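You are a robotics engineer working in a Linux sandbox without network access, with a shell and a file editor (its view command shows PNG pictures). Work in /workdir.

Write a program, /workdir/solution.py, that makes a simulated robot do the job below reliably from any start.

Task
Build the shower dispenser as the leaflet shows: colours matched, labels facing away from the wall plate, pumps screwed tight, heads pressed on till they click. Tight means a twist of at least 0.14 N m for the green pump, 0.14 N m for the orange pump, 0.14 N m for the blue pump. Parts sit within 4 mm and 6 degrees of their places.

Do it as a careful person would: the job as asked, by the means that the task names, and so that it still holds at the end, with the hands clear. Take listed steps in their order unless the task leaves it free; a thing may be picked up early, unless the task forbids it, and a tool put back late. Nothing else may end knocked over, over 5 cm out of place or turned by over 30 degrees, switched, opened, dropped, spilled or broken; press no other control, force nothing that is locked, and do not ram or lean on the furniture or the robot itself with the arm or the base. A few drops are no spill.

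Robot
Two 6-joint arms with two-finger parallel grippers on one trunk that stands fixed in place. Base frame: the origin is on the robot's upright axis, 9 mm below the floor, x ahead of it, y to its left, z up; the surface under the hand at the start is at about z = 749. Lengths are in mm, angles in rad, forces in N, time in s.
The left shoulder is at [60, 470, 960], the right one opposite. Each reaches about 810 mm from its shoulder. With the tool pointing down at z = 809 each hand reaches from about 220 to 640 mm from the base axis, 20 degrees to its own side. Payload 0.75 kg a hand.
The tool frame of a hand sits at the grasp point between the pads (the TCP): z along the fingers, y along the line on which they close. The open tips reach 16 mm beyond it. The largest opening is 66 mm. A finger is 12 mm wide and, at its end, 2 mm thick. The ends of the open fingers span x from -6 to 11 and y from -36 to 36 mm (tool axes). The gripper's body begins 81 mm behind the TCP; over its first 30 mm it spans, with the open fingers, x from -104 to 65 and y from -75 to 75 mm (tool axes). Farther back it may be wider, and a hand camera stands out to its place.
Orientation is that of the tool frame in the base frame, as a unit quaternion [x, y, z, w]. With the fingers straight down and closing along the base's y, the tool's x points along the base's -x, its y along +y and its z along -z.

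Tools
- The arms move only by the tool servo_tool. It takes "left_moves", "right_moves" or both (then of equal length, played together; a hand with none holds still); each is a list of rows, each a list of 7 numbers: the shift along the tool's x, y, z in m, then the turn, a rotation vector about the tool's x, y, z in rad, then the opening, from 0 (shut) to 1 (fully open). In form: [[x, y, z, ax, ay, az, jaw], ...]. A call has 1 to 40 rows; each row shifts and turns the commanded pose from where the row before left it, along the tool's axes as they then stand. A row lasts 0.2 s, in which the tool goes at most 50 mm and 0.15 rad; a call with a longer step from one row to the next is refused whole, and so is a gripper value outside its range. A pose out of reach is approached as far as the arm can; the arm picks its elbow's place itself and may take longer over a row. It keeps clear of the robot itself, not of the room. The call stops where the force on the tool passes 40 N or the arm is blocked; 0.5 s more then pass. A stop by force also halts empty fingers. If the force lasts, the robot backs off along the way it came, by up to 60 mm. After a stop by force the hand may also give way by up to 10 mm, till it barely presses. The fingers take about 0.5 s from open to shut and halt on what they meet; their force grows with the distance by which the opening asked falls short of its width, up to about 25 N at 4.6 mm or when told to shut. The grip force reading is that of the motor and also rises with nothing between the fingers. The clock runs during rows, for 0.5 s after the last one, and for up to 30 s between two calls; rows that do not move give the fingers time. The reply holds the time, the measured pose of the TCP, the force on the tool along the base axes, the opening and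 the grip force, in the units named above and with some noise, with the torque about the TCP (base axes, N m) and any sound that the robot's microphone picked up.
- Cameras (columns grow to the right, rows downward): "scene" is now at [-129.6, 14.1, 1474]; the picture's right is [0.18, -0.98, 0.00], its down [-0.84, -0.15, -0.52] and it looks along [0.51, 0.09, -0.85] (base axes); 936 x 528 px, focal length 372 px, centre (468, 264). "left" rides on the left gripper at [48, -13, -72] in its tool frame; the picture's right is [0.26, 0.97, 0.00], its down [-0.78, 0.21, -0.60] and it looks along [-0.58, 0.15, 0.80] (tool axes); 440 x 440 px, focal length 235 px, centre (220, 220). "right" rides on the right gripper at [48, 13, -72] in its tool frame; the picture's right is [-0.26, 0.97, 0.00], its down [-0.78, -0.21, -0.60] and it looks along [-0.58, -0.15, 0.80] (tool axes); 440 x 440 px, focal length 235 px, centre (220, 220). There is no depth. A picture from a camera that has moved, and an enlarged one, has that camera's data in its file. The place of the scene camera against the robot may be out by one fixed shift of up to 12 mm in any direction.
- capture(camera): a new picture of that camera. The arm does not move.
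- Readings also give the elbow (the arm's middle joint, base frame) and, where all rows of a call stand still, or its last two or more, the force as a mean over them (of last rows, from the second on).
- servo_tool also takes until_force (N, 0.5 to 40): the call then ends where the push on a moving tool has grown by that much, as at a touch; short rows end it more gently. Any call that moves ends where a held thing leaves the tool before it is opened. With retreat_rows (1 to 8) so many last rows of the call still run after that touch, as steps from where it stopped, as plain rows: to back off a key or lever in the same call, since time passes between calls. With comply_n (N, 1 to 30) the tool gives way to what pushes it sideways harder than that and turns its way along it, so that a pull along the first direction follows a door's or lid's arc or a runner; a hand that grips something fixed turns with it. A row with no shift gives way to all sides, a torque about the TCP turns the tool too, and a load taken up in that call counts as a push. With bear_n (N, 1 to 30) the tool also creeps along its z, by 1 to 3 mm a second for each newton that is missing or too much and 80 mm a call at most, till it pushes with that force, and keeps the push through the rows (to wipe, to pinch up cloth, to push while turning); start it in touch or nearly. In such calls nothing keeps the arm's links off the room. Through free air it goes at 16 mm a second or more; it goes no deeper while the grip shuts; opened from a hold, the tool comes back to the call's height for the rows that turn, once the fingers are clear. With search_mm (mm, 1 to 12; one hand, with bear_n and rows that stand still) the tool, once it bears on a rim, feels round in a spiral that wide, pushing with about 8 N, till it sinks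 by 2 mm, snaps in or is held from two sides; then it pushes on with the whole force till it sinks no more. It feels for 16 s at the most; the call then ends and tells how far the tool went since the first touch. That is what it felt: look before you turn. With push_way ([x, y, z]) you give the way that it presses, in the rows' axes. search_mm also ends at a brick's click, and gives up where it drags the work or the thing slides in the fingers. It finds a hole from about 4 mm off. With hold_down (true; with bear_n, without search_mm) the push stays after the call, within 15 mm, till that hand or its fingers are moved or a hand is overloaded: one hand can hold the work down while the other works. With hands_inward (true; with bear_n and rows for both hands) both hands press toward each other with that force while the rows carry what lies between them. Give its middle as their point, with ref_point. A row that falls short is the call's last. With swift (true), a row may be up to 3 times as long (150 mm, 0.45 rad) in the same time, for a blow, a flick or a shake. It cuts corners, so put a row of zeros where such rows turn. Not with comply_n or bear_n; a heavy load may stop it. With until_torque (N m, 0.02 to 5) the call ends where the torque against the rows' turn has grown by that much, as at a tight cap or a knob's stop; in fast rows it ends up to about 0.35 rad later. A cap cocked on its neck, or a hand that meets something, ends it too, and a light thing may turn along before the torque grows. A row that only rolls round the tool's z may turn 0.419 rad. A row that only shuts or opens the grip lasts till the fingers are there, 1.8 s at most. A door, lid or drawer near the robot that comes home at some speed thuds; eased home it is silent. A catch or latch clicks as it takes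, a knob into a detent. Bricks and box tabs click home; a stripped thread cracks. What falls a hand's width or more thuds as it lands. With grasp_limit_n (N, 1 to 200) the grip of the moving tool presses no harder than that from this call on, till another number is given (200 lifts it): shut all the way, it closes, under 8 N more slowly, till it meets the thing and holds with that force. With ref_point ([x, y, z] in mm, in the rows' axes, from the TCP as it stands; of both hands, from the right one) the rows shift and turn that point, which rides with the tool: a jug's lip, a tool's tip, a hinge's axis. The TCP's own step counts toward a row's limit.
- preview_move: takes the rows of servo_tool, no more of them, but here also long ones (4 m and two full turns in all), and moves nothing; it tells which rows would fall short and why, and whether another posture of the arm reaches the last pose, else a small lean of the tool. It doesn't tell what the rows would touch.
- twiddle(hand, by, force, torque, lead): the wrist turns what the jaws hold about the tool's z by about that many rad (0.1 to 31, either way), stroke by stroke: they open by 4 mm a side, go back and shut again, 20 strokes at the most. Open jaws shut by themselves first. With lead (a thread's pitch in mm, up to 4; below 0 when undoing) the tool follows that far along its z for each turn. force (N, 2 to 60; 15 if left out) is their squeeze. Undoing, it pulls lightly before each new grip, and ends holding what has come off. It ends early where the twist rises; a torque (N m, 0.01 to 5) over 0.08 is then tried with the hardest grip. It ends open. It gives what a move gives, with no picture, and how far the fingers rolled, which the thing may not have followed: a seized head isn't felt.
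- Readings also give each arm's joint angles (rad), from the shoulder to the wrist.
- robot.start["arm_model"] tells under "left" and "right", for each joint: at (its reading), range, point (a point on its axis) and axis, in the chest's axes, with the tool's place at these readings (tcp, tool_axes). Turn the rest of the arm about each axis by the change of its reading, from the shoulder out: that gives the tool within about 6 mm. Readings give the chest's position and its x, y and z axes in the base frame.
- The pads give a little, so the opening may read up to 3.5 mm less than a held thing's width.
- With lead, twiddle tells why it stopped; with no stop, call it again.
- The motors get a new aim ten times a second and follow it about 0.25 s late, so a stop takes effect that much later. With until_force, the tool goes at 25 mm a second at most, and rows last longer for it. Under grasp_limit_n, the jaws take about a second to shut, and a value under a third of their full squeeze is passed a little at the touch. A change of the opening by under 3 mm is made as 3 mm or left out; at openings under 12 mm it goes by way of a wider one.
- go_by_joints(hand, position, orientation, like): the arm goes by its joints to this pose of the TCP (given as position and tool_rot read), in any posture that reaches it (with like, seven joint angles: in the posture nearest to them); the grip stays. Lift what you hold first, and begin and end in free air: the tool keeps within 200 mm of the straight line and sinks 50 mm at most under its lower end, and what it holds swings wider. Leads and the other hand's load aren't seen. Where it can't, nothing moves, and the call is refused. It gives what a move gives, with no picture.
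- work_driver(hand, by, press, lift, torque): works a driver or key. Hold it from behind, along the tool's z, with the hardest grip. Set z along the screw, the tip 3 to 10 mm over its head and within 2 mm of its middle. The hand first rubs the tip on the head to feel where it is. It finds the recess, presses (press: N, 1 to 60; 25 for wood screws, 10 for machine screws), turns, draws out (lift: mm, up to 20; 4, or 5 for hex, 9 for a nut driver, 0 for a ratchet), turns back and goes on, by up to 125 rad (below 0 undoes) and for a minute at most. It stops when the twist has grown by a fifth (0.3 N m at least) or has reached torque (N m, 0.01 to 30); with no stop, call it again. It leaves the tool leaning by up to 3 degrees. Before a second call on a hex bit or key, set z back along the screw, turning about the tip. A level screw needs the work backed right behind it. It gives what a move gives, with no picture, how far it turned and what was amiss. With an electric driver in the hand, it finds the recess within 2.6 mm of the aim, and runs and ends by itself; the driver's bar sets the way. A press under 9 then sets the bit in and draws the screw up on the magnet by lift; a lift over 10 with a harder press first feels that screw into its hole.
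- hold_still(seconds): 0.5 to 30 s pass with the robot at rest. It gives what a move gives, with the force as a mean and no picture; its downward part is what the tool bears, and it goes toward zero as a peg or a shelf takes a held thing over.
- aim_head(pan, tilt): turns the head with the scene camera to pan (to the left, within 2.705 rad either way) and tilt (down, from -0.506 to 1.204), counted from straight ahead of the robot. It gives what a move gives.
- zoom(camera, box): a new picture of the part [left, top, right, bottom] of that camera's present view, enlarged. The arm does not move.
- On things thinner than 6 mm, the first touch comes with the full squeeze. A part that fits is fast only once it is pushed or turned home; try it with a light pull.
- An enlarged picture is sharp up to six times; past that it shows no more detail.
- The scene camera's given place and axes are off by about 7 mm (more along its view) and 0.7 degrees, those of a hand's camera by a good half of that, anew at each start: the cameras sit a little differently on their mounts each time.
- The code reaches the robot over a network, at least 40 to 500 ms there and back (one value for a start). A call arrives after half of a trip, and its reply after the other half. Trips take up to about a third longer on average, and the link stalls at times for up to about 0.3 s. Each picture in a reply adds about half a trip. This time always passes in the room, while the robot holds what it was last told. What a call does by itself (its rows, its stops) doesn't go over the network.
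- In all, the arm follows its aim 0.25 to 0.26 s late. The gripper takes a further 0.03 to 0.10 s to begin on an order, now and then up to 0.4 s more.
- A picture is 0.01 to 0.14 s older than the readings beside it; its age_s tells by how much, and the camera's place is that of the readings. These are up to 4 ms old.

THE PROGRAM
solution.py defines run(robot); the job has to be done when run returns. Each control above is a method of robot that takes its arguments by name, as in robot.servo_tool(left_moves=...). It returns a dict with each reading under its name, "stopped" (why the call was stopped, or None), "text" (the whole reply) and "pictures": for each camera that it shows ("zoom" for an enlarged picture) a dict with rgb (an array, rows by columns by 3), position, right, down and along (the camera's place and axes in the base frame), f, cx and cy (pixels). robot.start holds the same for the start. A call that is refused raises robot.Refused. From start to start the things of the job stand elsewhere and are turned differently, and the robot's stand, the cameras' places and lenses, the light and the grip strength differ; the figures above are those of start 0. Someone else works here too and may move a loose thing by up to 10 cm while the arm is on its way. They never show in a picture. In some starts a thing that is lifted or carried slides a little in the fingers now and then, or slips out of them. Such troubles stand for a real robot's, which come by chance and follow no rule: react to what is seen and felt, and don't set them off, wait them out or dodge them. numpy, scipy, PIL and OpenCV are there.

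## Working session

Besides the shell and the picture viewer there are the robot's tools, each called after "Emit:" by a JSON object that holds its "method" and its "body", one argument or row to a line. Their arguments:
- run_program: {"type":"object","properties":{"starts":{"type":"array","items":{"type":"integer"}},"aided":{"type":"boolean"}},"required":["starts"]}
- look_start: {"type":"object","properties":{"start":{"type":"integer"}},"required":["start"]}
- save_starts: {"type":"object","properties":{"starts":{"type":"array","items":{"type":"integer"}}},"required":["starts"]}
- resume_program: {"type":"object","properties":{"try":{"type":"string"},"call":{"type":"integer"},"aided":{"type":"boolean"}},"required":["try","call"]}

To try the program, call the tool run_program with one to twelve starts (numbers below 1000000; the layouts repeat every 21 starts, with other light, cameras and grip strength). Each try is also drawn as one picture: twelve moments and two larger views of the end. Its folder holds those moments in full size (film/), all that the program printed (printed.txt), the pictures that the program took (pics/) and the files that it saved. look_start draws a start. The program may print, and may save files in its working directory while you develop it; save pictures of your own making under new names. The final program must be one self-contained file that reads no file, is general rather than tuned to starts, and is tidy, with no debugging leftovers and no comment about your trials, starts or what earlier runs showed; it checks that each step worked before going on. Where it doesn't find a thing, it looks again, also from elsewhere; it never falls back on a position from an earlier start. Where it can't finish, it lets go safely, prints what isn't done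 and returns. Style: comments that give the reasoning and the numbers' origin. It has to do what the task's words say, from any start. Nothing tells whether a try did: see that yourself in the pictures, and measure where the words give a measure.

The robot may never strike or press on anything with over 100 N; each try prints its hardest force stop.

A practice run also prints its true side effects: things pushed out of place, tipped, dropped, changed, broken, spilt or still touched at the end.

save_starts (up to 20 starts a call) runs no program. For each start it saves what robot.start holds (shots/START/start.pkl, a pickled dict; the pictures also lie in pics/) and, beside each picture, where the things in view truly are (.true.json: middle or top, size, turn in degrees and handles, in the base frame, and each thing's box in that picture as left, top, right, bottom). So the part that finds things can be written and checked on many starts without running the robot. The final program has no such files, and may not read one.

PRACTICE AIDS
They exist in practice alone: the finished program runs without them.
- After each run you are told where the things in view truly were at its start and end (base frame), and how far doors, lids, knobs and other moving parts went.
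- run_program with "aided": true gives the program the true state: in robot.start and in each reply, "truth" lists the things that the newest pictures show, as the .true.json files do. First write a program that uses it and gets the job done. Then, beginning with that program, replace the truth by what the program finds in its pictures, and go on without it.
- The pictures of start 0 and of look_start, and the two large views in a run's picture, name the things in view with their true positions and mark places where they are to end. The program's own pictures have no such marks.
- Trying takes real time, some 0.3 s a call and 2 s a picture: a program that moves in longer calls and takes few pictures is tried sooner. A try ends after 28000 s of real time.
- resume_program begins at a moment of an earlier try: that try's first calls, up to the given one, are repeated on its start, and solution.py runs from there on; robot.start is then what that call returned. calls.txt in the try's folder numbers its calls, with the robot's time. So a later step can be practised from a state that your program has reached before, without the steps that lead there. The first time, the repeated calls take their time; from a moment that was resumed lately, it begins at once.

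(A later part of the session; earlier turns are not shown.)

```bash
cd /workdir; cat dev/mem.py; cat dev/build.py; cat dev/hook.py
```

```text
import glob,sys,tracemalloc,time
for _f in sorted(glob.glob('/workdir/src/*.py'))+['/workdir/dev/hook.py']: exec(compile(open(_f).read(),_f,'exec'))
def trace(*a): pass
print('imports',rss())
H=resume(None,'061_start74/state_039.pkl'); S=H.sight; print('state',rss())
run='/workdir/runs/061_start74'; f=pickle.load(open(run+'/log.pkl','rb'))['fits'][0]
tracemalloc.start()
def m(name,g):
    tracemalloc.reset_peak(); b=tracemalloc.get_traced_memory()[0]; t=time.time(); r=g(); c,p=tracemalloc.get_traced_memory(); print('%-22s peak %4.0f kept %4.0f  %.1fs'%(name,(p-b)/1e6,(c-b)/1e6,time.time()-t)); return r
im=cv2.imread('/workdir/runs/065_start95/bal/012.png') if len(sys.argv)>1 else cv2.imread(f"{run}/bal/{f['pic']}.png")
P=m('picture',lambda:Picture(im.astype(np.float32)/120,*f['args']))
m('leaflet',lambda:S.find_leaflet(P))
for k in list(H.parts)[2:13:1]: m('find '+str(k),lambda:S.find(S.scene,P,H.parts[k],H.parts[k].rests))
m('stack',lambda:S.find_stack(P,[H.bracket]))
m('view',lambda:(setattr(H,'travel',lambda *a:0),H.view(carry(H.plate.pose,H.plate.shape.skin),200)))
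m('hemmed',H.hemmed_in); m('site',H.choose_site)
for k in list(H.parts)[2:13]:
    if k[0]!='rack' and k[1]!=2: m('grasp '+str(k),lambda:H.choose_grasp(H.parts[k],H.destinations[H.parts[k]],k[0]!='bracket',0.2))
print(rss())
"""build.py [final | experiment-file]"""
import sys,glob,re
s=''.join(open(f).read().rstrip('\n')+'\n\n' for f in sorted(glob.glob('/workdir/src/*.py')))
s=re.sub(r'\n{4,}','\n\n\n',s).rstrip('\n')+'\n'
if sys.argv[1:]==['final']:
    s=re.sub(r'^ *trace\(.*\)\n','',s,flags=re.M)
else:
    s+=open('/workdir/dev/hook.py').read()
    for f in sys.argv[1:]: s+=open(f).read()
compile(s,'solution.py','exec'); open('/workdir/solution.py','w').write(s); print(len(s.split('\n')),'lines')

# ---- dev hooks ----
import pickle, time, traceback, os
np.set_printoptions(precision=1, suppress=True, linewidth=200)
_D = dict(calls=0, pics=0, log=[], fits=[], truth={}, t=0, fl=[])
_COL = {'shampoo':1,'conditioner':2,'body':3,'green':1,'orange':2,'blue':3,'dispenser':METAL,'neck':METAL}
_F = None
def say(*a):
    global _F
    if _F is None: _F = open('trace.txt', 'w', buffering=1)
    print('%3d %5.0f' % (_D['calls'], _D['t']), *a, file=_F)
def _deg(v): return np.r_[v[:3], np.degrees(v[3:])]
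def _nm(p): return (p.name[0] if p.material <= 3 else '') + p.kind[:2]
class _Logged:
    def __init__(s, robot): s._r = robot; s.start = robot.start; s.Refused = robot.Refused
    def __getstate__(s): return {'x': 1}
    def __setstate__(s, d): pass
    def __getattr__(s, n):
        if n.startswith('_'): raise AttributeError(n)
        def f(**k):
            _D['calls'] += 1
            r = getattr(s._r, n)(**k); _D['t'] = r.get('t', _D['t'])
            for t in r.get('truth', []) or []:
                w = t['name'].split()
                if w[-1] != 'leaflet': _D['truth'][w[-1], _COL[w[0]]] = dict(t, call=_D['calls'])
            _D['log'].append((n, k, {a: b for a, b in r.items() if a != 'pictures'}))
            extra = [l for l in r['text'].split('\n') if not l.startswith(('t:', 'left_', 'right_', 'chest', 'head pan', 'left joints', 'right joints', 'stops so far'))]
            if n not in ('capture', 'zoom') and (extra or r['stopped']): say('   <', n, r['stopped'], extra)
            return r
        return f
def trace(kind, *a):
    if kind == 'raw':
        pic, bal, f, c, fg = a; pic.id = '%03d' % _D['calls']; os.makedirs('bal', exist_ok=True)
        cv2.imwrite('bal/%s.png' % pic.id, np.clip(bal * 120 + .5, 0, 255).astype(np.uint8), [cv2.IMWRITE_PNG_COMPRESSION, 1]); pic.args = (f, c, fg)
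    elif kind in ('follow', 'found'):
        cam, pic, part, fit = a
        if fit.seen > 0:
            names = {id(p.shape): k for k, p in _D['H'].parts.items()}
            _D['fits'].append(dict(kind=kind, pic=pic.id, args=pic.args, cam=cam.name, part=(part.kind, part.material), guess=fit.guess, cov=fit.covariance, pose=fit.pose, held=part.holder is not None,
                quality=fit.quality, seen=fit.seen, surprise=fit.surprise, campose=cam.pose, q=cam.holder.q if cam.holder else None, others=[(names.get(id(s)), T) for s, T in fit.others]))
            if fit.seen > 40: _D['fl'].append('%s%s:%.2f' % ('+' if kind == 'found' else '', _nm(part), fit.quality) + ('!%.0f' % fit.surprise if fit.surprise > 12 else ''))
    elif kind == 'look':
        H, arm, v = a
        say('  look', arm.name[0] if arm else 's', ' '.join(_D['fl']), *(['LOST', [_nm(p) for p in v if v[p] is False]] if False in v.values() else []), *(['in hand', _deg(to_twist(inverse(_D['G']) @ inverse(arm.held.local)))] if arm and arm.held else [])); _D['fl'].clear()
    elif kind == 'play':
        arm, q, r, touching = a; qr = np.delete(r[arm.name + '_joint angles'], 2); A = chain(arm.side, q)[2]; B = chain(arm.side, qr)[2]
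        _D['log'][-1][2].update(want=q, aim=arm.aim.copy(), way=arm.way.copy(), touching=touching)
        say('    mv', arm.name[0], 'T' if touching else ' ', B[:3, 3].round(0), 'miss', B[:3, 3] - A[:3, 3], ((qr - q) * 1e3).round().astype(int), 'F', np.round(r[arm.name + '_ft_force']).astype(int), 'op', r[arm.name + '_opening'])
    elif kind == 'plan':
        H, part, arm, g, c = a; tool = part.pose @ g.tool
        say(' plan', part.name, arm.name, 'w', g.width, 'at', tool[:3, 3], 'tilt %.0f' % np.degrees(np.pi - lean(tool)), 'q', arm.model.solve(tool), 'cost %.1f' % c)
    elif kind == 'gripped':
        H, part, arm, g = a; _D['G'] = g.tool; say(' gripped', part.name, arm.opening, 'of', g.width, 'force', arm.reply[arm.name + '_gripper_force'])
    elif kind == 'bring':
        H, part, arm, place, goal = a; say(' bring', part.name, 'GOAL' if goal else 'relay', place.pose[:3, 3], '%.0f' % np.degrees(heading(place.pose)))
    elif kind == 'stage':
        try: pickle.dump(_dump(H), open('state_%03d.pkl' % _D['calls'], 'wb'))
        except Exception as e: say('no state', e)
    elif kind == 'say': say(' ', *a)
    elif kind == 'route':
        if a[0] > 0.4: say('  TIGHT route %.2f' % a[0])
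    elif kind == 'setback':
        say('SETBACK', a[1], [f.name for f in traceback.extract_tb(a[1].__traceback__)][1:]); trace('stage', a[0], 'setback')
def _dump(o, memo=None):
    import io
    class P(pickle.Pickler):
        def persistent_id(s, x):
            if isinstance(x, _Logged): return 'robot'
            if isinstance(x, type) and globals().get(x.__name__) is x and x.__name__ != 'Rotation': return x.__name__
            for n in ('DECK', 'LEAFLET'):
                if x is globals()[n]: return n
    b = io.BytesIO(); P(b).dump(o); return b.getvalue()
def _load(path, robot):
    import io
    class U(pickle.Unpickler):
        def persistent_load(s, n): return robot if n == 'robot' else globals()[n]
    return U(io.BytesIO(pickle.load(open(path, 'rb')))).load()
_init = Scout.__init__
def _init2(s, robot): _D['H'] = s; _init(s, robot)
Scout.__init__ = _init2
_run = run
def run(robot):
    robot = _Logged(robot)
    try: (globals().get('experiment') or _run)(robot)
    except Exception: say(traceback.format_exc()); print(traceback.format_exc()[-700:])
    finally: pickle.dump(dict(log=_D['log'], fits=_D['fits']), open('log.pkl', 'wb'))

def resume(robot, path):
    H = _load('/workdir/runs/' + path, robot); _D['H'] = H; _D['calls'] = int(path[-7:-4]); _D['G'] = np.eye(4)
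    for p, q in zip(H.parts.values(), make_parts(Filter()).values()): p.shape, p.rests = q.shape, q.rests
    if not hasattr(H, 'offered'): H.offered, H.seated = set(), {p for p in H.parts.values() if isinstance(p.holder, Part)}
    H.plate = H.parts['plate', METAL]; H.flaws = []
    if not hasattr(H.sight, 'leaflet'):
        run = '/workdir/runs/' + path.split('/')[0]; f = pickle.load(open(run + '/log.pkl', 'rb'))['fits'][0]
        H.sight.find_leaflet(Picture(cv2.imread(f"{run}/bal/{f['pic']}.png").astype(np.float32) / 120, *f['args']))
    return H
Place.then = None
```

```bash
cd /workdir; cat src/90_job.py
```

```text
# ---------------------------------------------------------------------------------------------
# The job
# ---------------------------------------------------------------------------------------------

# How each kind of part goes on, in heights above a bottle's bottom, as measured on built-up parts.
#   seat:   where it comes to rest by its own weight
#   rim:    the edge that it has to get past
#   levels: those of its own sections that can catch on that edge, in the order in which they meet it
#   slack:  how far off the middle it may be there
#   lever:  how far from its middle it can hang on that edge
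#   drop:   how far above its seat it is let go, so that the fingertips touch nothing
Fitting = collections.namedtuple("Fitting", "seat rim levels slack lever drop")
PUMP_HOME, PITCH = 129.2, 3.0  # a pump screws down from its seat to here, in three turns
FITTINGS = {"bottle": Fitting(0, LIP - FLOOR, [LIP - WALL_TOP, 0], 1.2, 12, 0),  # it passes the wall plate first
            "plate": Fitting(102.5, MOUTH, [PLATE_UNDERSIDE], 0.7, 75, 0.5),
            "collar": Fitting(119.5, MOUTH, [0], 0.7, 12, 4.5),
            "pump": Fitting(138, MOUTH, [TUBE_END, -21], 1, 12, 4),
            "head": Fitting(PUMP_HOME + STEM_TOP - 4, PUMP_HOME + STEM_TOP, [0], 0.7, 0, 0)}
POCKET_PLAY = np.array([0.4, 0.4, 0.05, 0.005, 0.005, 0.015])
SEATED = np.array([0.7, 0.7, 0.4, 0.008, 0.008, FREE])  # the play of a part that is seen to sit
ASKEW = np.radians(20)  # a held part that leans this far has been levered round, and no stirring gets it in
CAP_GRIP = 20.5  # height of the TCP above a cap's lower rim, at which the tips stay clear of the collar
# The twist to screw to (N m): the task's 0.14, the wrist's friction of 0.03, and twice the reading's noise.
TIGHT = 0.25
STEADYING = 7.0  # the push (N) that keeps the dispenser from turning along; by its weight it barely holds 0.14 N m
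SPOUT_SLACK = np.radians(2.5)  # under half of the task's 6 degrees
FINISHED_SHAPE = block_shape((-118, -34, 0), (118, 32, 165), TABLE)


class Necks:
    """The frame, level with the bottles' bottoms, that best fits their three mouths as they lean in the pockets."""

    def __init__(self, bottles):
        self.bottles = bottles

    @property
    def pose(self):
        mouths = np.array([carry(bottle.pose, (0, 0, MOUTH)) for bottle in self.bottles])
        along = turn("z", np.arctan2(*(mouths[2] - mouths[0])[1::-1]))
        misses = mouths @ along[:3, :3] - [(x, 0, MOUTH) for x in STATION.values()]
        return along @ shift(*(misses.min(0) + misses.max(0)) / 2)


class Builder(Handler):
    """The steps of the leaflet. Each can be begun anew after a setback."""

    def __init__(self, robot):
        super().__init__(robot)
        self.offered, self.seated = set(), set()  # the parts that have been above their places, and that sit in them
        self.flaws = []  # what is amiss and cannot be mended
        self.site = self.destinations[self.bracket] = Place(self.table, np.eye(4))
        for (kind, material), part in self.parts.items():
            if fitting := FITTINGS.get(kind):
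                seat = shift(STATION.get(material, 0), POCKET_Y, FLOOR + fitting.seat)
                self.destinations[part] = Place(self.site, seat, fitting.rim - fitting.seat - fitting.levels[0] + 5)

    def steps(self):
        def each(task, action):
            return [(task.format(name), functools.partial(action, colour)) for colour, name in COLOURS.items()]

        return [("find the parts", self.take_stock), ("get at the parts", self.free_parts),
                ("stand the bracket within reach", self.place_bracket),
                *each("put the {} bottle in", self.fit_bottle), ("put the neck plate on", self.fit_plate),
                *each("put the {} collar on", self.fit_collar), *each("put the {} pump in", self.fit_pump),
                *each("screw the {} pump tight", self.screw_pump), *each("press the {} head on", self.fit_head)]

    def persist(self, task, action):
        """Tries a step until it works. After each setback it empties the hands and looks everything
        over, since the map may be out of date. Returns whether it worked."""
        troubles = Setback, self.sight.robot.Refused, ValueError  # the last comes of a picture with nothing in it
        for _ in range(9):
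            try:
                action()
                trace("stage", self, task)
                return True
            except troubles as trouble:
                print(f"Trying to {task}: {trouble}")
                trace("setback", self, trouble)
            for arm in 2 * self.arms:
                with contextlib.suppress(*troubles):
                    if arm.held:
                        self.free_hand(arm)
            with contextlib.suppress(*troubles):
                self.survey()
        return False

    def take_stock(self):
        self.survey()
        for arm in self.arms[::-1]:
            self.calibrate(arm)
        for part in self.parts.values():
            # What stays hidden now is looked for again when its turn comes, with fewer things on the table.
            with contextlib.suppress(Setback):
                if not part.known:
                    self.search(part)
                if part.kind == "bottle":
                    self.check_label(part)

    def can_take(self, part, items):
        return Planner(self.room, part, None, grasps_for(part)).least_cost(Place(part, np.eye(4)), items) < 6

    def hemmed_in(self):
        """The small parts that are hard to take, even when all that can be taken is out of the way."""
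        left = [part for part in self.sight.loose() if part.kind in ("collar", "pump", "head")]
        while True:
            gone = set(self.sight.loose()) - set(left)
            free = [part for part in left if self.can_take(part, self.room.items(part, *gone))]
            if not free:
                return left
            left = [part for part in left if part not in free]

    def free_parts(self):
        """Pushes hemmed-in parts into the open while the bottles are still loose to do it with."""
        for part in self.hemmed_in():
            self.examine(part)
        for _ in range(6):
            if not any(self.push_free(part) for part in self.hemmed_in()):
                break

    def choose_site(self):
        """Settles where the bracket is to stand. One hand has to point straight down over every pocket,
        to screw and to press; the other should reach there too, and few things should have to make way."""
        bracket, table = self.bracket, self.table.pose
        poses = level_poses(np.arange(280, 560, 20), np.arange(-440, 441, 20), full_circle(24))
        pockets = carry_each(poses, np.array([(x, 0, 0) for x in STATION.values()]))
        radii = np.array([np.linalg.norm((pockets - arm.model.shoulder[:3, 3])[..., :2], axis=-1) for arm in self.arms])
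        keep = (radii.max(2).min(0) < 510) & (radii.min((0, 2)) > 300)
        poses, costs = poses[keep], np.maximum(radii.max((0, 2)) - 700, 0)[keep] / 35
        outline = carry_each(table @ poses, grid(np.linspace(-118, 118, 9), (-32, 0, 32), (10,)))
        fixed = self.room.items(*self.sight.loose())
        keep = (clearance(fixed, outline, 70) > 0) & (self.sight.inside_rim(outline).min(1) > 55)
        poses, costs, outline = poses[keep], costs[keep], outline[keep]
        for part in self.clearable(bracket):
            crowding = 1 / (1 + np.exp(clearance([part.item], outline, 55 if part.kind == "plate" else 40) / 6))
            costs += crowding * (RELAY_COST if self.can_take(part, self.room.items(part)) else 2 * CLEARING_COST)
        planner = Planner(self.room, bracket, self.site, grasps_for(bracket))
        taking = planner.costs(Place(bracket, np.eye(4)), fixed).min(1)
        putting = np.array([[reach_costs(arm, bracket, table @ poses @ tool, LIFT) for tool in planner.tools] for arm in self.arms])
        costs += np.minimum((taking[..., None] + putting).min((0, 1)), taking.min() + putting.min((0, 1)) + CLEARING_COST)
        # The way there may need a change of hands, for which the table has no room.
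        while np.isfinite(costs.min()):
            self.site.local = poses[costs.argmin()]
            trace("say", "SITE", costs.min(), poses[costs.argmin()][:2, 3], np.degrees(heading(poses[costs.argmin()])))
            planner.items = self.room.items(bracket, *filter(self.crowds_site, self.clearable(bracket)))
            with contextlib.suppress(Setback):
                planner.cheapest(taking)
                return
            costs[np.linalg.norm((poses - self.site.local)[:, :2, (0, 3)] * (50, 1), axis=(1, 2)) < 110] = np.inf
        raise Setback("there is no place to take the bracket to")

    def crowds_site(self, part):
        """Whether the part lies where the dispenser will stand, or so close that no hand will get at it."""
        finished = FINISHED_SHAPE, self.site.pose
        if clearance([finished], carry(part.pose, part.shape.skin), 30 if part.kind == "bottle" else 15) < 0:
            return True
        fixed = self.room.items(self.bracket, *self.sight.loose())
        return part.kind != "bottle" and self.can_take(part, fixed) and not self.can_take(part, [*fixed, finished])

    def place_bracket(self):
        bracket = self.bracket
        bracket.movable, self.room.reserved = True, []
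        if bracket in self.lost or not bracket.known:
            self.search(bracket)
        self.choose_site()
        self.room.reserved = [(bracket, (FINISHED_SHAPE, self.site.pose))]
        for part in self.clearable(bracket):
            if self.crowds_site(part):
                self.put_aside(part)
        self.set_down(*self.bring(bracket, self.site))
        bracket.movable = False

    def shaken(self):
        """Tells the map that the dispenser was touched, so that its parts may have shifted within their play."""
        self.kalman.loosen(self.bracket, 0.2 * TOUCHED)
        for part in self.sight.known():
            if part.holder is self.bracket:
                self.kalman.loosen(part, POCKET_PLAY)

    def look_ahead(self, arm, holder):
        """Sees how the load sits in the fingers, and that the dispenser is still under it. The load hides
        much of that from the hand, so the scene camera looks as well."""
        sight, near = self.sight, self.check_grip(arm, [holder])
        stack = [part for part in near if part.footing is self.bracket]
        picture = sight.picture(sight.scene, carry(self.bracket.pose, FINISHED_SHAPE.corners))
        afar = {part: sight.follow(sight.scene, picture, part, [STILL]) for part in [*stack, arm.held]}
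        trace("look", self, None, afar)
        if not any(near[part] or afar[part] for part in stack) and False in (near[holder], *map(afar.get, stack)):
            raise Setback(f"the {holder.name} is not where it was")

    def look_from_beside(self, arm, place, entry, holder):
        """A small part hides the rim below it, which has its own colour, so the hand steps back to see both."""
        rim, hover, part = shift(z=entry) @ place.pose, self.above(arm, place, entry + 20), arm.held

        def drawback(tool):
            eye = inverse(tool @ arm.camera.local)
            rays = unit(carry(eye @ rim, 5 * CUBE))
            hidden = cast_scene([(part.shape, eye @ tool @ part.local)], rays)[0] < FAR
            return hidden.mean() + rays[:, 1].mean() + FAR * ~within_range(arm.model.solve(tool))

        beside = min((shift(40 * np.cos(a), 40 * np.sin(a)) @ hover for a in full_circle(24)), key=drawback)
        arm.move([limited(arm.model.solve(tool)) for tool in (hover, beside)], 2 * SLOW)
        self.look_ahead(arm, holder)
        self.check_grip(arm, close_on=np.vstack([part.surroundings(4), carry(rim, 20 * CUBE - (0, 0, 20))]))
        arm.move([limited(arm.model.solve(self.above(arm, place, entry + height))) for height in (20, 10)], SLOW)

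    def dip(self, arm, place, level, nudge, enough):
        """Lines the held part up just above the rim and bears down lightly. Returns whether it went deep enough.

        Friction holds a part on the rim's chamfer, so one that stays up is stirred, with the wrist
        taking back what the push has swung it aside.
        """
        part = arm.held
        fitting = FITTINGS[part.kind]
        entry, point = fitting.rim - fitting.seat - level, carry(part.local, (0, 0, level))
        poised = nudge @ self.above(arm, place, entry + 3)
        if not within_range(arm.model.solve(poised)) or lean(part.pose) > ASKEW:
            raise Setback(f"the {part.name} has turned too far in the fingers")
        home_in(arm, poised, fitting.slack, point)
        tool = nudge @ self.above(arm, place, entry - 7)
        q = arm.nearest(tool, point)
        arm.move([q], CREEP, touching=True)
        self.shaken()
        for radius in (0, 1.5, 3):
            if radius:
                back = np.clip(carry(tool, point) - carry(part.pose, (0, 0, level)), -2.5, 2.5)[:2]
                q = q + arm.nearest(shift(*back) @ arm.model.pose, point, wrist_only=True) - arm.q
                arm.stir(q, radius)
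            if fitting.lever:
                self.check_grip(arm, parts=[part])
            depth = entry + place.pose[2, 3] - part.pose[2, 3] - lean(part.pose) * fitting.lever
            trace("say", "STIR" if radius else "FEED", part.name, part.pose[:3, 3] - place.pose[:3, 3] - (0, 0, entry), np.degrees(lean(part.pose)).round(1), "depth %.1f" % depth, level, "elbow %.2f" % arm.q[2])
            if depth > enough or lean(part.pose) > ASKEW:
                break
        return depth > enough

    def feed(self, arm, place, level, holder):
        """Lowers the held part until its section at this level is past the rim. The arm lands about as far
        off as the parts have play, so it may have to hop up and dip again."""
        part = arm.held
        entry = FITTINGS[part.kind].rim - FITTINGS[part.kind].seat - level
        for hop in range(7):
            small = part.kind in ("collar", "head")
            arm.move(arm.line_to(self.above(arm, place, entry + (16 if small else 10))), SLOW)
            if hop and part.kind == "head":
                # A head that is on after all clings to its stem, and has now lifted the pump with it.
                if self.sight.follow(arm.camera, self.sight.picture(arm.camera), holder, [STILL]) is False:
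                    return
            if small:
                self.look_from_beside(arm, place, entry, holder)
            else:
                self.look_ahead(arm, holder)
            # An arm that meets the rim slides away from its shoulder, so it aims a little short. Its give there
            # reads as up to 2.5 mm of depth, and a head goes on by only 4 mm. With each miss it gets likelier
            # that the map itself is off, so the aim spirals outwards and less depth will do.
            inward = unit((arm.model.shoulder - place.pose)[:3, 3] * (1, 1, 0))
            nudge = shift(*0.7 * inward + 0.3 * hop * carry(turn("z", 2.4 * (hop - 1)), inward))
< truncated 12 characters >if self.dip(arm, place, level, nudge, 3 - 0.15 * hop):
                return
        raise Setback(f"the {part.name} does not go in")

    def inspect(self, part, arm=None, shunned=()):
        """Whether a part of the dispenser is seen where the map has it, by this hand or else from other sides."""
        eyes = list(shunned)
        while len(eyes) < 3:
            if eyes or not arm:
                arm = self.view(carry(part.pose, part.shape.skin), 140 + part.shape.reach, eyes)
            eyes.append(arm.camera.pose[:3, 3])
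            if self.look(arm, [part])[1][part] or self.look(arm, [part], part.surroundings(12))[1][part]:
                return True
        return False

    def lies_on_plate(self, part):
        """Looks for a part that may have fallen onto the neck plate, where it can lean on the necks any way up."""
        height, eyes = self.plate.pose[2, 3] + PLATE_TOP - self.table.pose[2, 3], []
        rests = [shift(z=height) @ resting(part.shape, turn("y", tilt) @ turn("z", spin))
                 for tilt in np.linspace(0, np.pi, 7) for spin in full_circle(int(1 + 11 * np.sin(tilt)))]
        for _ in range(2):
            arm = self.view(carry(self.plate.pose, grid(np.arange(-100, 101, 25), (-25, 25), [PLATE_TOP + 10])), 180, eyes)
            eyes.append(arm.camera.pose[:3, 3])
            if (self.sight.find(arm.camera, self.look(arm)[0], part, rests)
                    and self.sight.find(arm.camera, self.sight.picture(arm.camera, part.surroundings(25)), part, rests)):
                self.kalman.reset(part, self.plate, inverse(self.plate.pose) @ part.pose, [3, 3, 3, 0.1, 0.1, 0.1])
                if self.inspect(part, shunned=eyes[-1:]):
                    return True
        return False

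    def sits_near(self, part, holder, place, arm=None):
        """Whether the part is seen at its place, stuck on the way there, or fallen beside it.
        If so, it rides on the dispenser in the map."""
        def seen_at(height, sigma, hand=None):
            self.kalman.reset(part, holder, inverse(holder.pose) @ shift(z=height) @ place.pose, sigma)
            return self.inspect(part, hand)

        last = part.pose
        if (seen_at(0, [1.5, 1.5, 2, 0.03, 0.03, 0.08], arm) or seen_at(min(place.travel, 30) / 2, [4, 4, 10, 0.15, 0.15, 0.2])
                or self.plate in self.seated and part.kind != "pump" and self.lies_on_plate(part)):
            self.lost.discard(part)
            return True
        self.kalman.reset(part, None, last, MOVED)
        self.lost.add(part)
        return False

    def fit(self, part, holder, base, local):
        """Puts a part on at a pose in the base's frame, and sees that it sits there."""
        fitting, place = FITTINGS[part.kind], Place(base, local, self.destinations[part].travel)
        # A part that left the fingers right above its place may have fallen into it.
        if not (part in self.lost & self.offered and self.sits_near(part, holder, place)):
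            arm, place = self.bring(part, place)
            self.offered.add(part)
            self.look_ahead(arm, holder)
            with venture(arm):
                for level in fitting.levels:
                    self.feed(arm, place, level, holder)
                if part.pose[2, 3] > place.pose[2, 3] + fitting.drop + 1:
                    arm.move(arm.line_to(self.above(arm, place, fitting.drop)), CREEP, touching=True)
            trace("say", "DOWN", part.pose[:3, 3] - place.pose[:3, 3])
            self.release(arm)
            self.lost.add(part)
            self.shaken()
            withdraw(arm)
            if not self.sits_near(part, holder, place, arm):
                raise Setback(f"the {part.name} is not at its place")
        trace("say", "RESULT", part.name, to_twist(inverse(place.pose) @ part.pose) * (1, 1, 1, 57, 57, 57))
        if part.kind == "pump":  # its cap may stay up on the mouth until it is turned
            place = Place(place, shift(z=np.clip(part.pose[2, 3] - place.pose[2, 3], 0, MOUTH - fitting.seat)))
        miss = inverse(place.pose) @ part.pose
        if abs(miss[:3, 3]).max() > 4 or lean(miss) > np.radians(8):
            raise Setback(f"the {part.name} does not sit right")
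        self.kalman.pin(part, holder, inverse(holder.pose) @ place.pose, SEATED)
        self.seated.add(part)

    def check_label(self, bottle):
        """Whether a bottle is white in front or plain behind. If two views deny it, it is turned round in the map."""
        # Points just under the surface count as hidden in a glancing view, which could not tell the faces apart.
        spots, eyes, denials = grid(np.linspace(-14, 14, 5), (-21.7, 21.7), np.linspace(72, 98, 4)), [], 0
        while denials < 2 and len(eyes) < 4:
            arm = self.view(carry(bottle.pose, spots), 180, eyes)
            picture, points = self.look(arm)[0], carry(bottle.pose, spots)
            eyes.append(arm.camera.pose[:3, 3])
            shown = picture.label_at(picture.pixels(carry(inverse(arm.camera.pose), points)))
            fitting = ((shown == bottle.material) == (spots[:, 1] > 0))[(shown != BLACK) & self.sight.unhidden(eyes[-1], points)]
            trace("say", "LABEL", len(fitting), fitting.sum())
            if len(fitting) > 5 and fitting.mean() > 0.5:
                return True
            denials += len(fitting) > 5
        if denials:
            self.kalman.reframe(bottle, turn("z", np.pi))
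        return not denials

    def fit_bottle(self, colour):
        bottle = self.parts["bottle", colour]
        if not any(part.holder is self.bracket for part in self.sight.known()):
            self.survey()
            if np.linalg.norm(to_twist(inverse(self.site.pose) @ self.bracket.pose) * np.repeat((1, 75), 3)) > 30:
                self.place_bracket()
        self.fit(bottle, self.bracket, self.bracket, self.destinations[bottle].local)
        if not self.check_label(bottle):
            raise Setback(f"the label of the {bottle.name} faces the wall plate")

    def fit_plate(self):
        necks = Necks([self.parts["bottle", colour] for colour in COLOURS])
        self.fit(self.plate, self.bracket, necks, shift(z=FITTINGS["plate"].seat))

    def fit_collar(self, colour):
        bottle = self.parts["bottle", colour]
        self.fit(self.parts["collar", colour], bottle, bottle, shift(z=FITTINGS["collar"].seat))

    def fit_pump(self, colour):
        bottle = self.parts["bottle", colour]
        self.fit(self.parts["pump", colour], bottle, bottle, shift(z=FITTINGS["pump"].seat))

    def from_above(self, part, headings):
        """The arm and the attitude, among these headings, that best point straight down over a part."""
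        attitudes = np.array([turn("z", a) @ turn("y", np.pi) for a in headings])
        q = np.array([arm.model.solve(shift(*carry(part.pose, (0, 0, 30))) @ attitudes) for arm in self.arms])
        number, choice = np.unravel_index((strain(q) + FAR * ~within_range(q)).argmin(), q.shape[:2])
        return self.arms[number], attitudes[choice]

    def wound_back(self, arm, pump):
        """The tool's pose on the pump's cap, with the wrist rolled anticlockwise nearly to its stop."""
        cap = shift(*carry(pump.pose, (0, 0, CAP_GRIP)))
        tools = np.array([cap @ turn("z", a) @ turn("y", np.pi) for a in full_circle(72)])
        return tools[abs(arm.model.solve(tools)[:, 5] + arm.side * 2.85).argmin()]

    @staticmethod
    def tighten(arm):
        """Turns on in small steps, bearing down ever harder. Returns the twist reached, as a mean of three readings."""
        q = arm.q
        for step in range(1, 10):
            twists = []
            for _ in range(3):
                arm.play([q + arm.side * 0.04 * step * np.eye(6)[5]] * 2, touching=True, pushes=STEADYING + step)
                twists.append(arm.twist)
            trace("say", "TWIST", *np.round(twists, 2))
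            if np.mean(twists) > TIGHT:
                break
        return np.mean(twists)

    def screw_pump(self, colour):
        """Screws a pump down in strokes of nearly a turn, until the twist rises with its cap on the collar."""
        pump, stroke = self.parts["pump", colour], 5.7
        arm = self.from_above(pump, full_circle(4))[0]
        arm.jaw = 48
        self.travel(arm, arm.model.solve(shift(z=50) @ self.wound_back(arm, pump)))
        if self.look(arm, [pump])[1][pump] is False and not self.inspect(pump):
            raise Setback(f"the {pump.name} is not where it was")
        with venture(arm):
            for _ in range(6):
                tool = self.wound_back(arm, pump)
                arm.move([arm.model.solve(shift(z=22) @ tool)], FAST)
                settle(arm, tool, 0.9, (0, 0, 10))
                arm.set_jaw(0)
                if arm.opening < 29:
                    raise Setback(f"the fingers missed the {pump.name}")
                end = arm.nearest(shift(z=-PITCH * stroke / (2 * np.pi)) @ arm.model.pose, (0, 0, 10))
                end[5] = arm.q[5] + arm.side * stroke
                resisted = arm.play(np.linspace(arm.q, end, MOST_ROWS + 1)[1:], touching=True, until_torque=0.1,
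                                    pushes=np.minimum(2.5 * np.arange(MOST_ROWS) + 2, STEADYING))
                twist = self.tighten(arm) if resisted or arm.twist > 0.15 else 0
                arm.play([arm.q], touching=True)
                arm.set_jaw(48)
                arm.move(arm.line_to(shift(z=25) @ arm.model.pose), SLOW)
                self.shaken()
                self.kalman.loosen(self.bracket, 0.1 * np.eye(6)[5], pump.pivot)
                self.kalman.loosen(pump, [0.2, 0.2, 3, 0.005, 0.005, 0])
                verdicts = self.look(arm, [pump], parts=[self.plate, *(self.parts["pump", c] for c in COLOURS)])[1]
                if not any(verdicts[part] for part in verdicts if part is not pump):
                    raise Setback("the dispenser has turned along")
                trace("say", "SCREW", pump.name, pump.local[:3, 3], resisted and resisted[:20], "%.2f" % twist)
                if twist > TIGHT and pump.local[2, 3] < PUMP_HOME + 2.5:
                    self.kalman.pin(pump, pump.holder, shift(z=PUMP_HOME) @ turn("z", heading(pump.local)), SEATED)
                    return withdraw(arm)
        raise Setback(f"the {pump.name} does not get tight")

    def spout_error(self, head):
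        """How far the spout is turned from facing straight away from the wall plate."""
        return heading(inverse(self.bracket.pose) @ head.pose)

    def look_down_on(self, head):
        """Brings a hand, pointing straight down, to above a head, and sees how that is turned."""
        arm, attitude = self.from_above(head, heading(head.pose) + np.pi * np.array([-0.5, 0.5]))
        arm.jaw = 50
        self.travel(arm, arm.model.solve(shift(*carry(head.pose, (0, 0, 60))) @ attitude))
        self.look(arm, [head])
        if not self.look(arm, close_on=head.surroundings(15))[1][head] and not self.inspect(head):
            self.kalman.hand_over(head, None)
            self.lost.add(head)
            self.seated.discard(head)
            raise Setback(f"the {head.name} is not on its pump")
        trace("say", "SPOUT", head.name, "%.1f" % np.degrees(self.spout_error(head)), head.local[:3, 3])
        return arm, attitude

    def turn_spout(self, arm, attitude, head):
        """Turns a head that sits loosely on its stem; once it has clicked, it is locked to the pump."""
        error, arm.jaw = self.spout_error(head), 36
        with venture(arm):
            settle(arm, shift(*carry(head.pose, (0, 0, TIP_REACH + 4))) @ attitude, 0.8, (0, 0, 10))
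            arm.set_jaw(0)
            arm.move([arm.q + arm.side * error * np.eye(6)[5]], CREEP, touching=True)
            arm.set_jaw(36)
        arm.move(arm.line_to(shift(z=40) @ arm.model.pose), SLOW)
        head.local = head.local @ turn("z", -error)
        self.kalman.loosen(head, [0.1, 0.1, 0.5, 0.005, 0.005, 0.08])
        self.shaken()

    def press(self, arm, attitude, head):
        """Presses on a head with the nearly shut fingertips, harder and harder, until its click is heard."""
        tool = shift(*carry(head.pose, (0, 0, HEAD_TOP))) @ attitude @ shift(*-TIPS)
        arm.set_jaw(6)
        with venture(arm):
            settle(arm, shift(z=3) @ tool, 1)
            arm.move([arm.nearest(shift(z=-1) @ tool, TIPS)], CREEP, touching=True)
        tool = shift(*carry(arm.model.pose, TIPS) - carry(tool, TIPS)) @ tool
        for push in range(4, 38, 3):
            # The wrist takes back what the big joints give sideways, which would tip the dispenser over.
            level = shift(z=arm.model.pose[2, 3] - tool[2, 3]) @ tool
            q = np.r_[arm.model.solve(level)[:3], arm.nearest(level, TIPS, wrist_only=True)[3:]]
            stopped = arm.play([q] * 2, touching=True, pushes=(push - 1.5, push))
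            clicked = re.search("heard.*(snap|click)", arm.reply["text"])
            trace("say", "PRESS", push, carry(arm.model.pose, TIPS) - carry(tool, TIPS), arm.reply[arm.name + "_ft_force"])
            # A head clicks after 5 mm; tips that have gone much farther have slid off it.
            if clicked or stopped or np.linalg.norm(carry(arm.model.pose, TIPS) - carry(tool, TIPS)) > 8.5:
                break
        if not stopped:
            arm.play([q] * 3, touching=True, pushes=(0.6 * push, 0.3 * push, 1))
        arm.move(arm.line_to(shift(z=25) @ tool), SLOW)
        self.kalman.loosen(head, [1, 1, 4, 0.06, 0.06, 0.1])
        self.shaken()
        return clicked

    def fit_head(self, colour):
        head, pump = self.parts["head", colour], self.parts["pump", colour]
        if head not in self.seated:
            facing_out = turn("z", heading(inverse(pump.pose) @ self.bracket.pose))
            self.fit(head, pump, pump, shift(z=FITTINGS["head"].seat - PUMP_HOME) @ facing_out)
        for _ in range(4):
            arm, attitude = self.look_down_on(head)
            if abs(self.spout_error(head)) < SPOUT_SLACK:
                break
            self.turn_spout(arm, attitude, head)
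        else:
            raise Setback(f"the spout of the {head.name} does not come round")
        if not self.press(arm, attitude, head):
            raise Setback(f"the {head.name} has not clicked")
        self.look_down_on(head)
        if abs(self.spout_error(head)) > np.radians(6):  # turning it back now would loosen the pump
            self.flaws.append(f"turn the spout of the {head.name} straight")


def run(robot):
    builder = Builder(robot)
    steps = builder.steps()
    while steps and builder.persist(*steps[0]):
        del steps[0]
    for arm in builder.arms:
        builder.persist(f"take the {arm.name} hand away", functools.partial(builder.park, arm))
    undone = builder.flaws + [task for task, _ in steps]
    print("Not done: " + ", ".join(undone) if undone else "The dispenser is built.")
```

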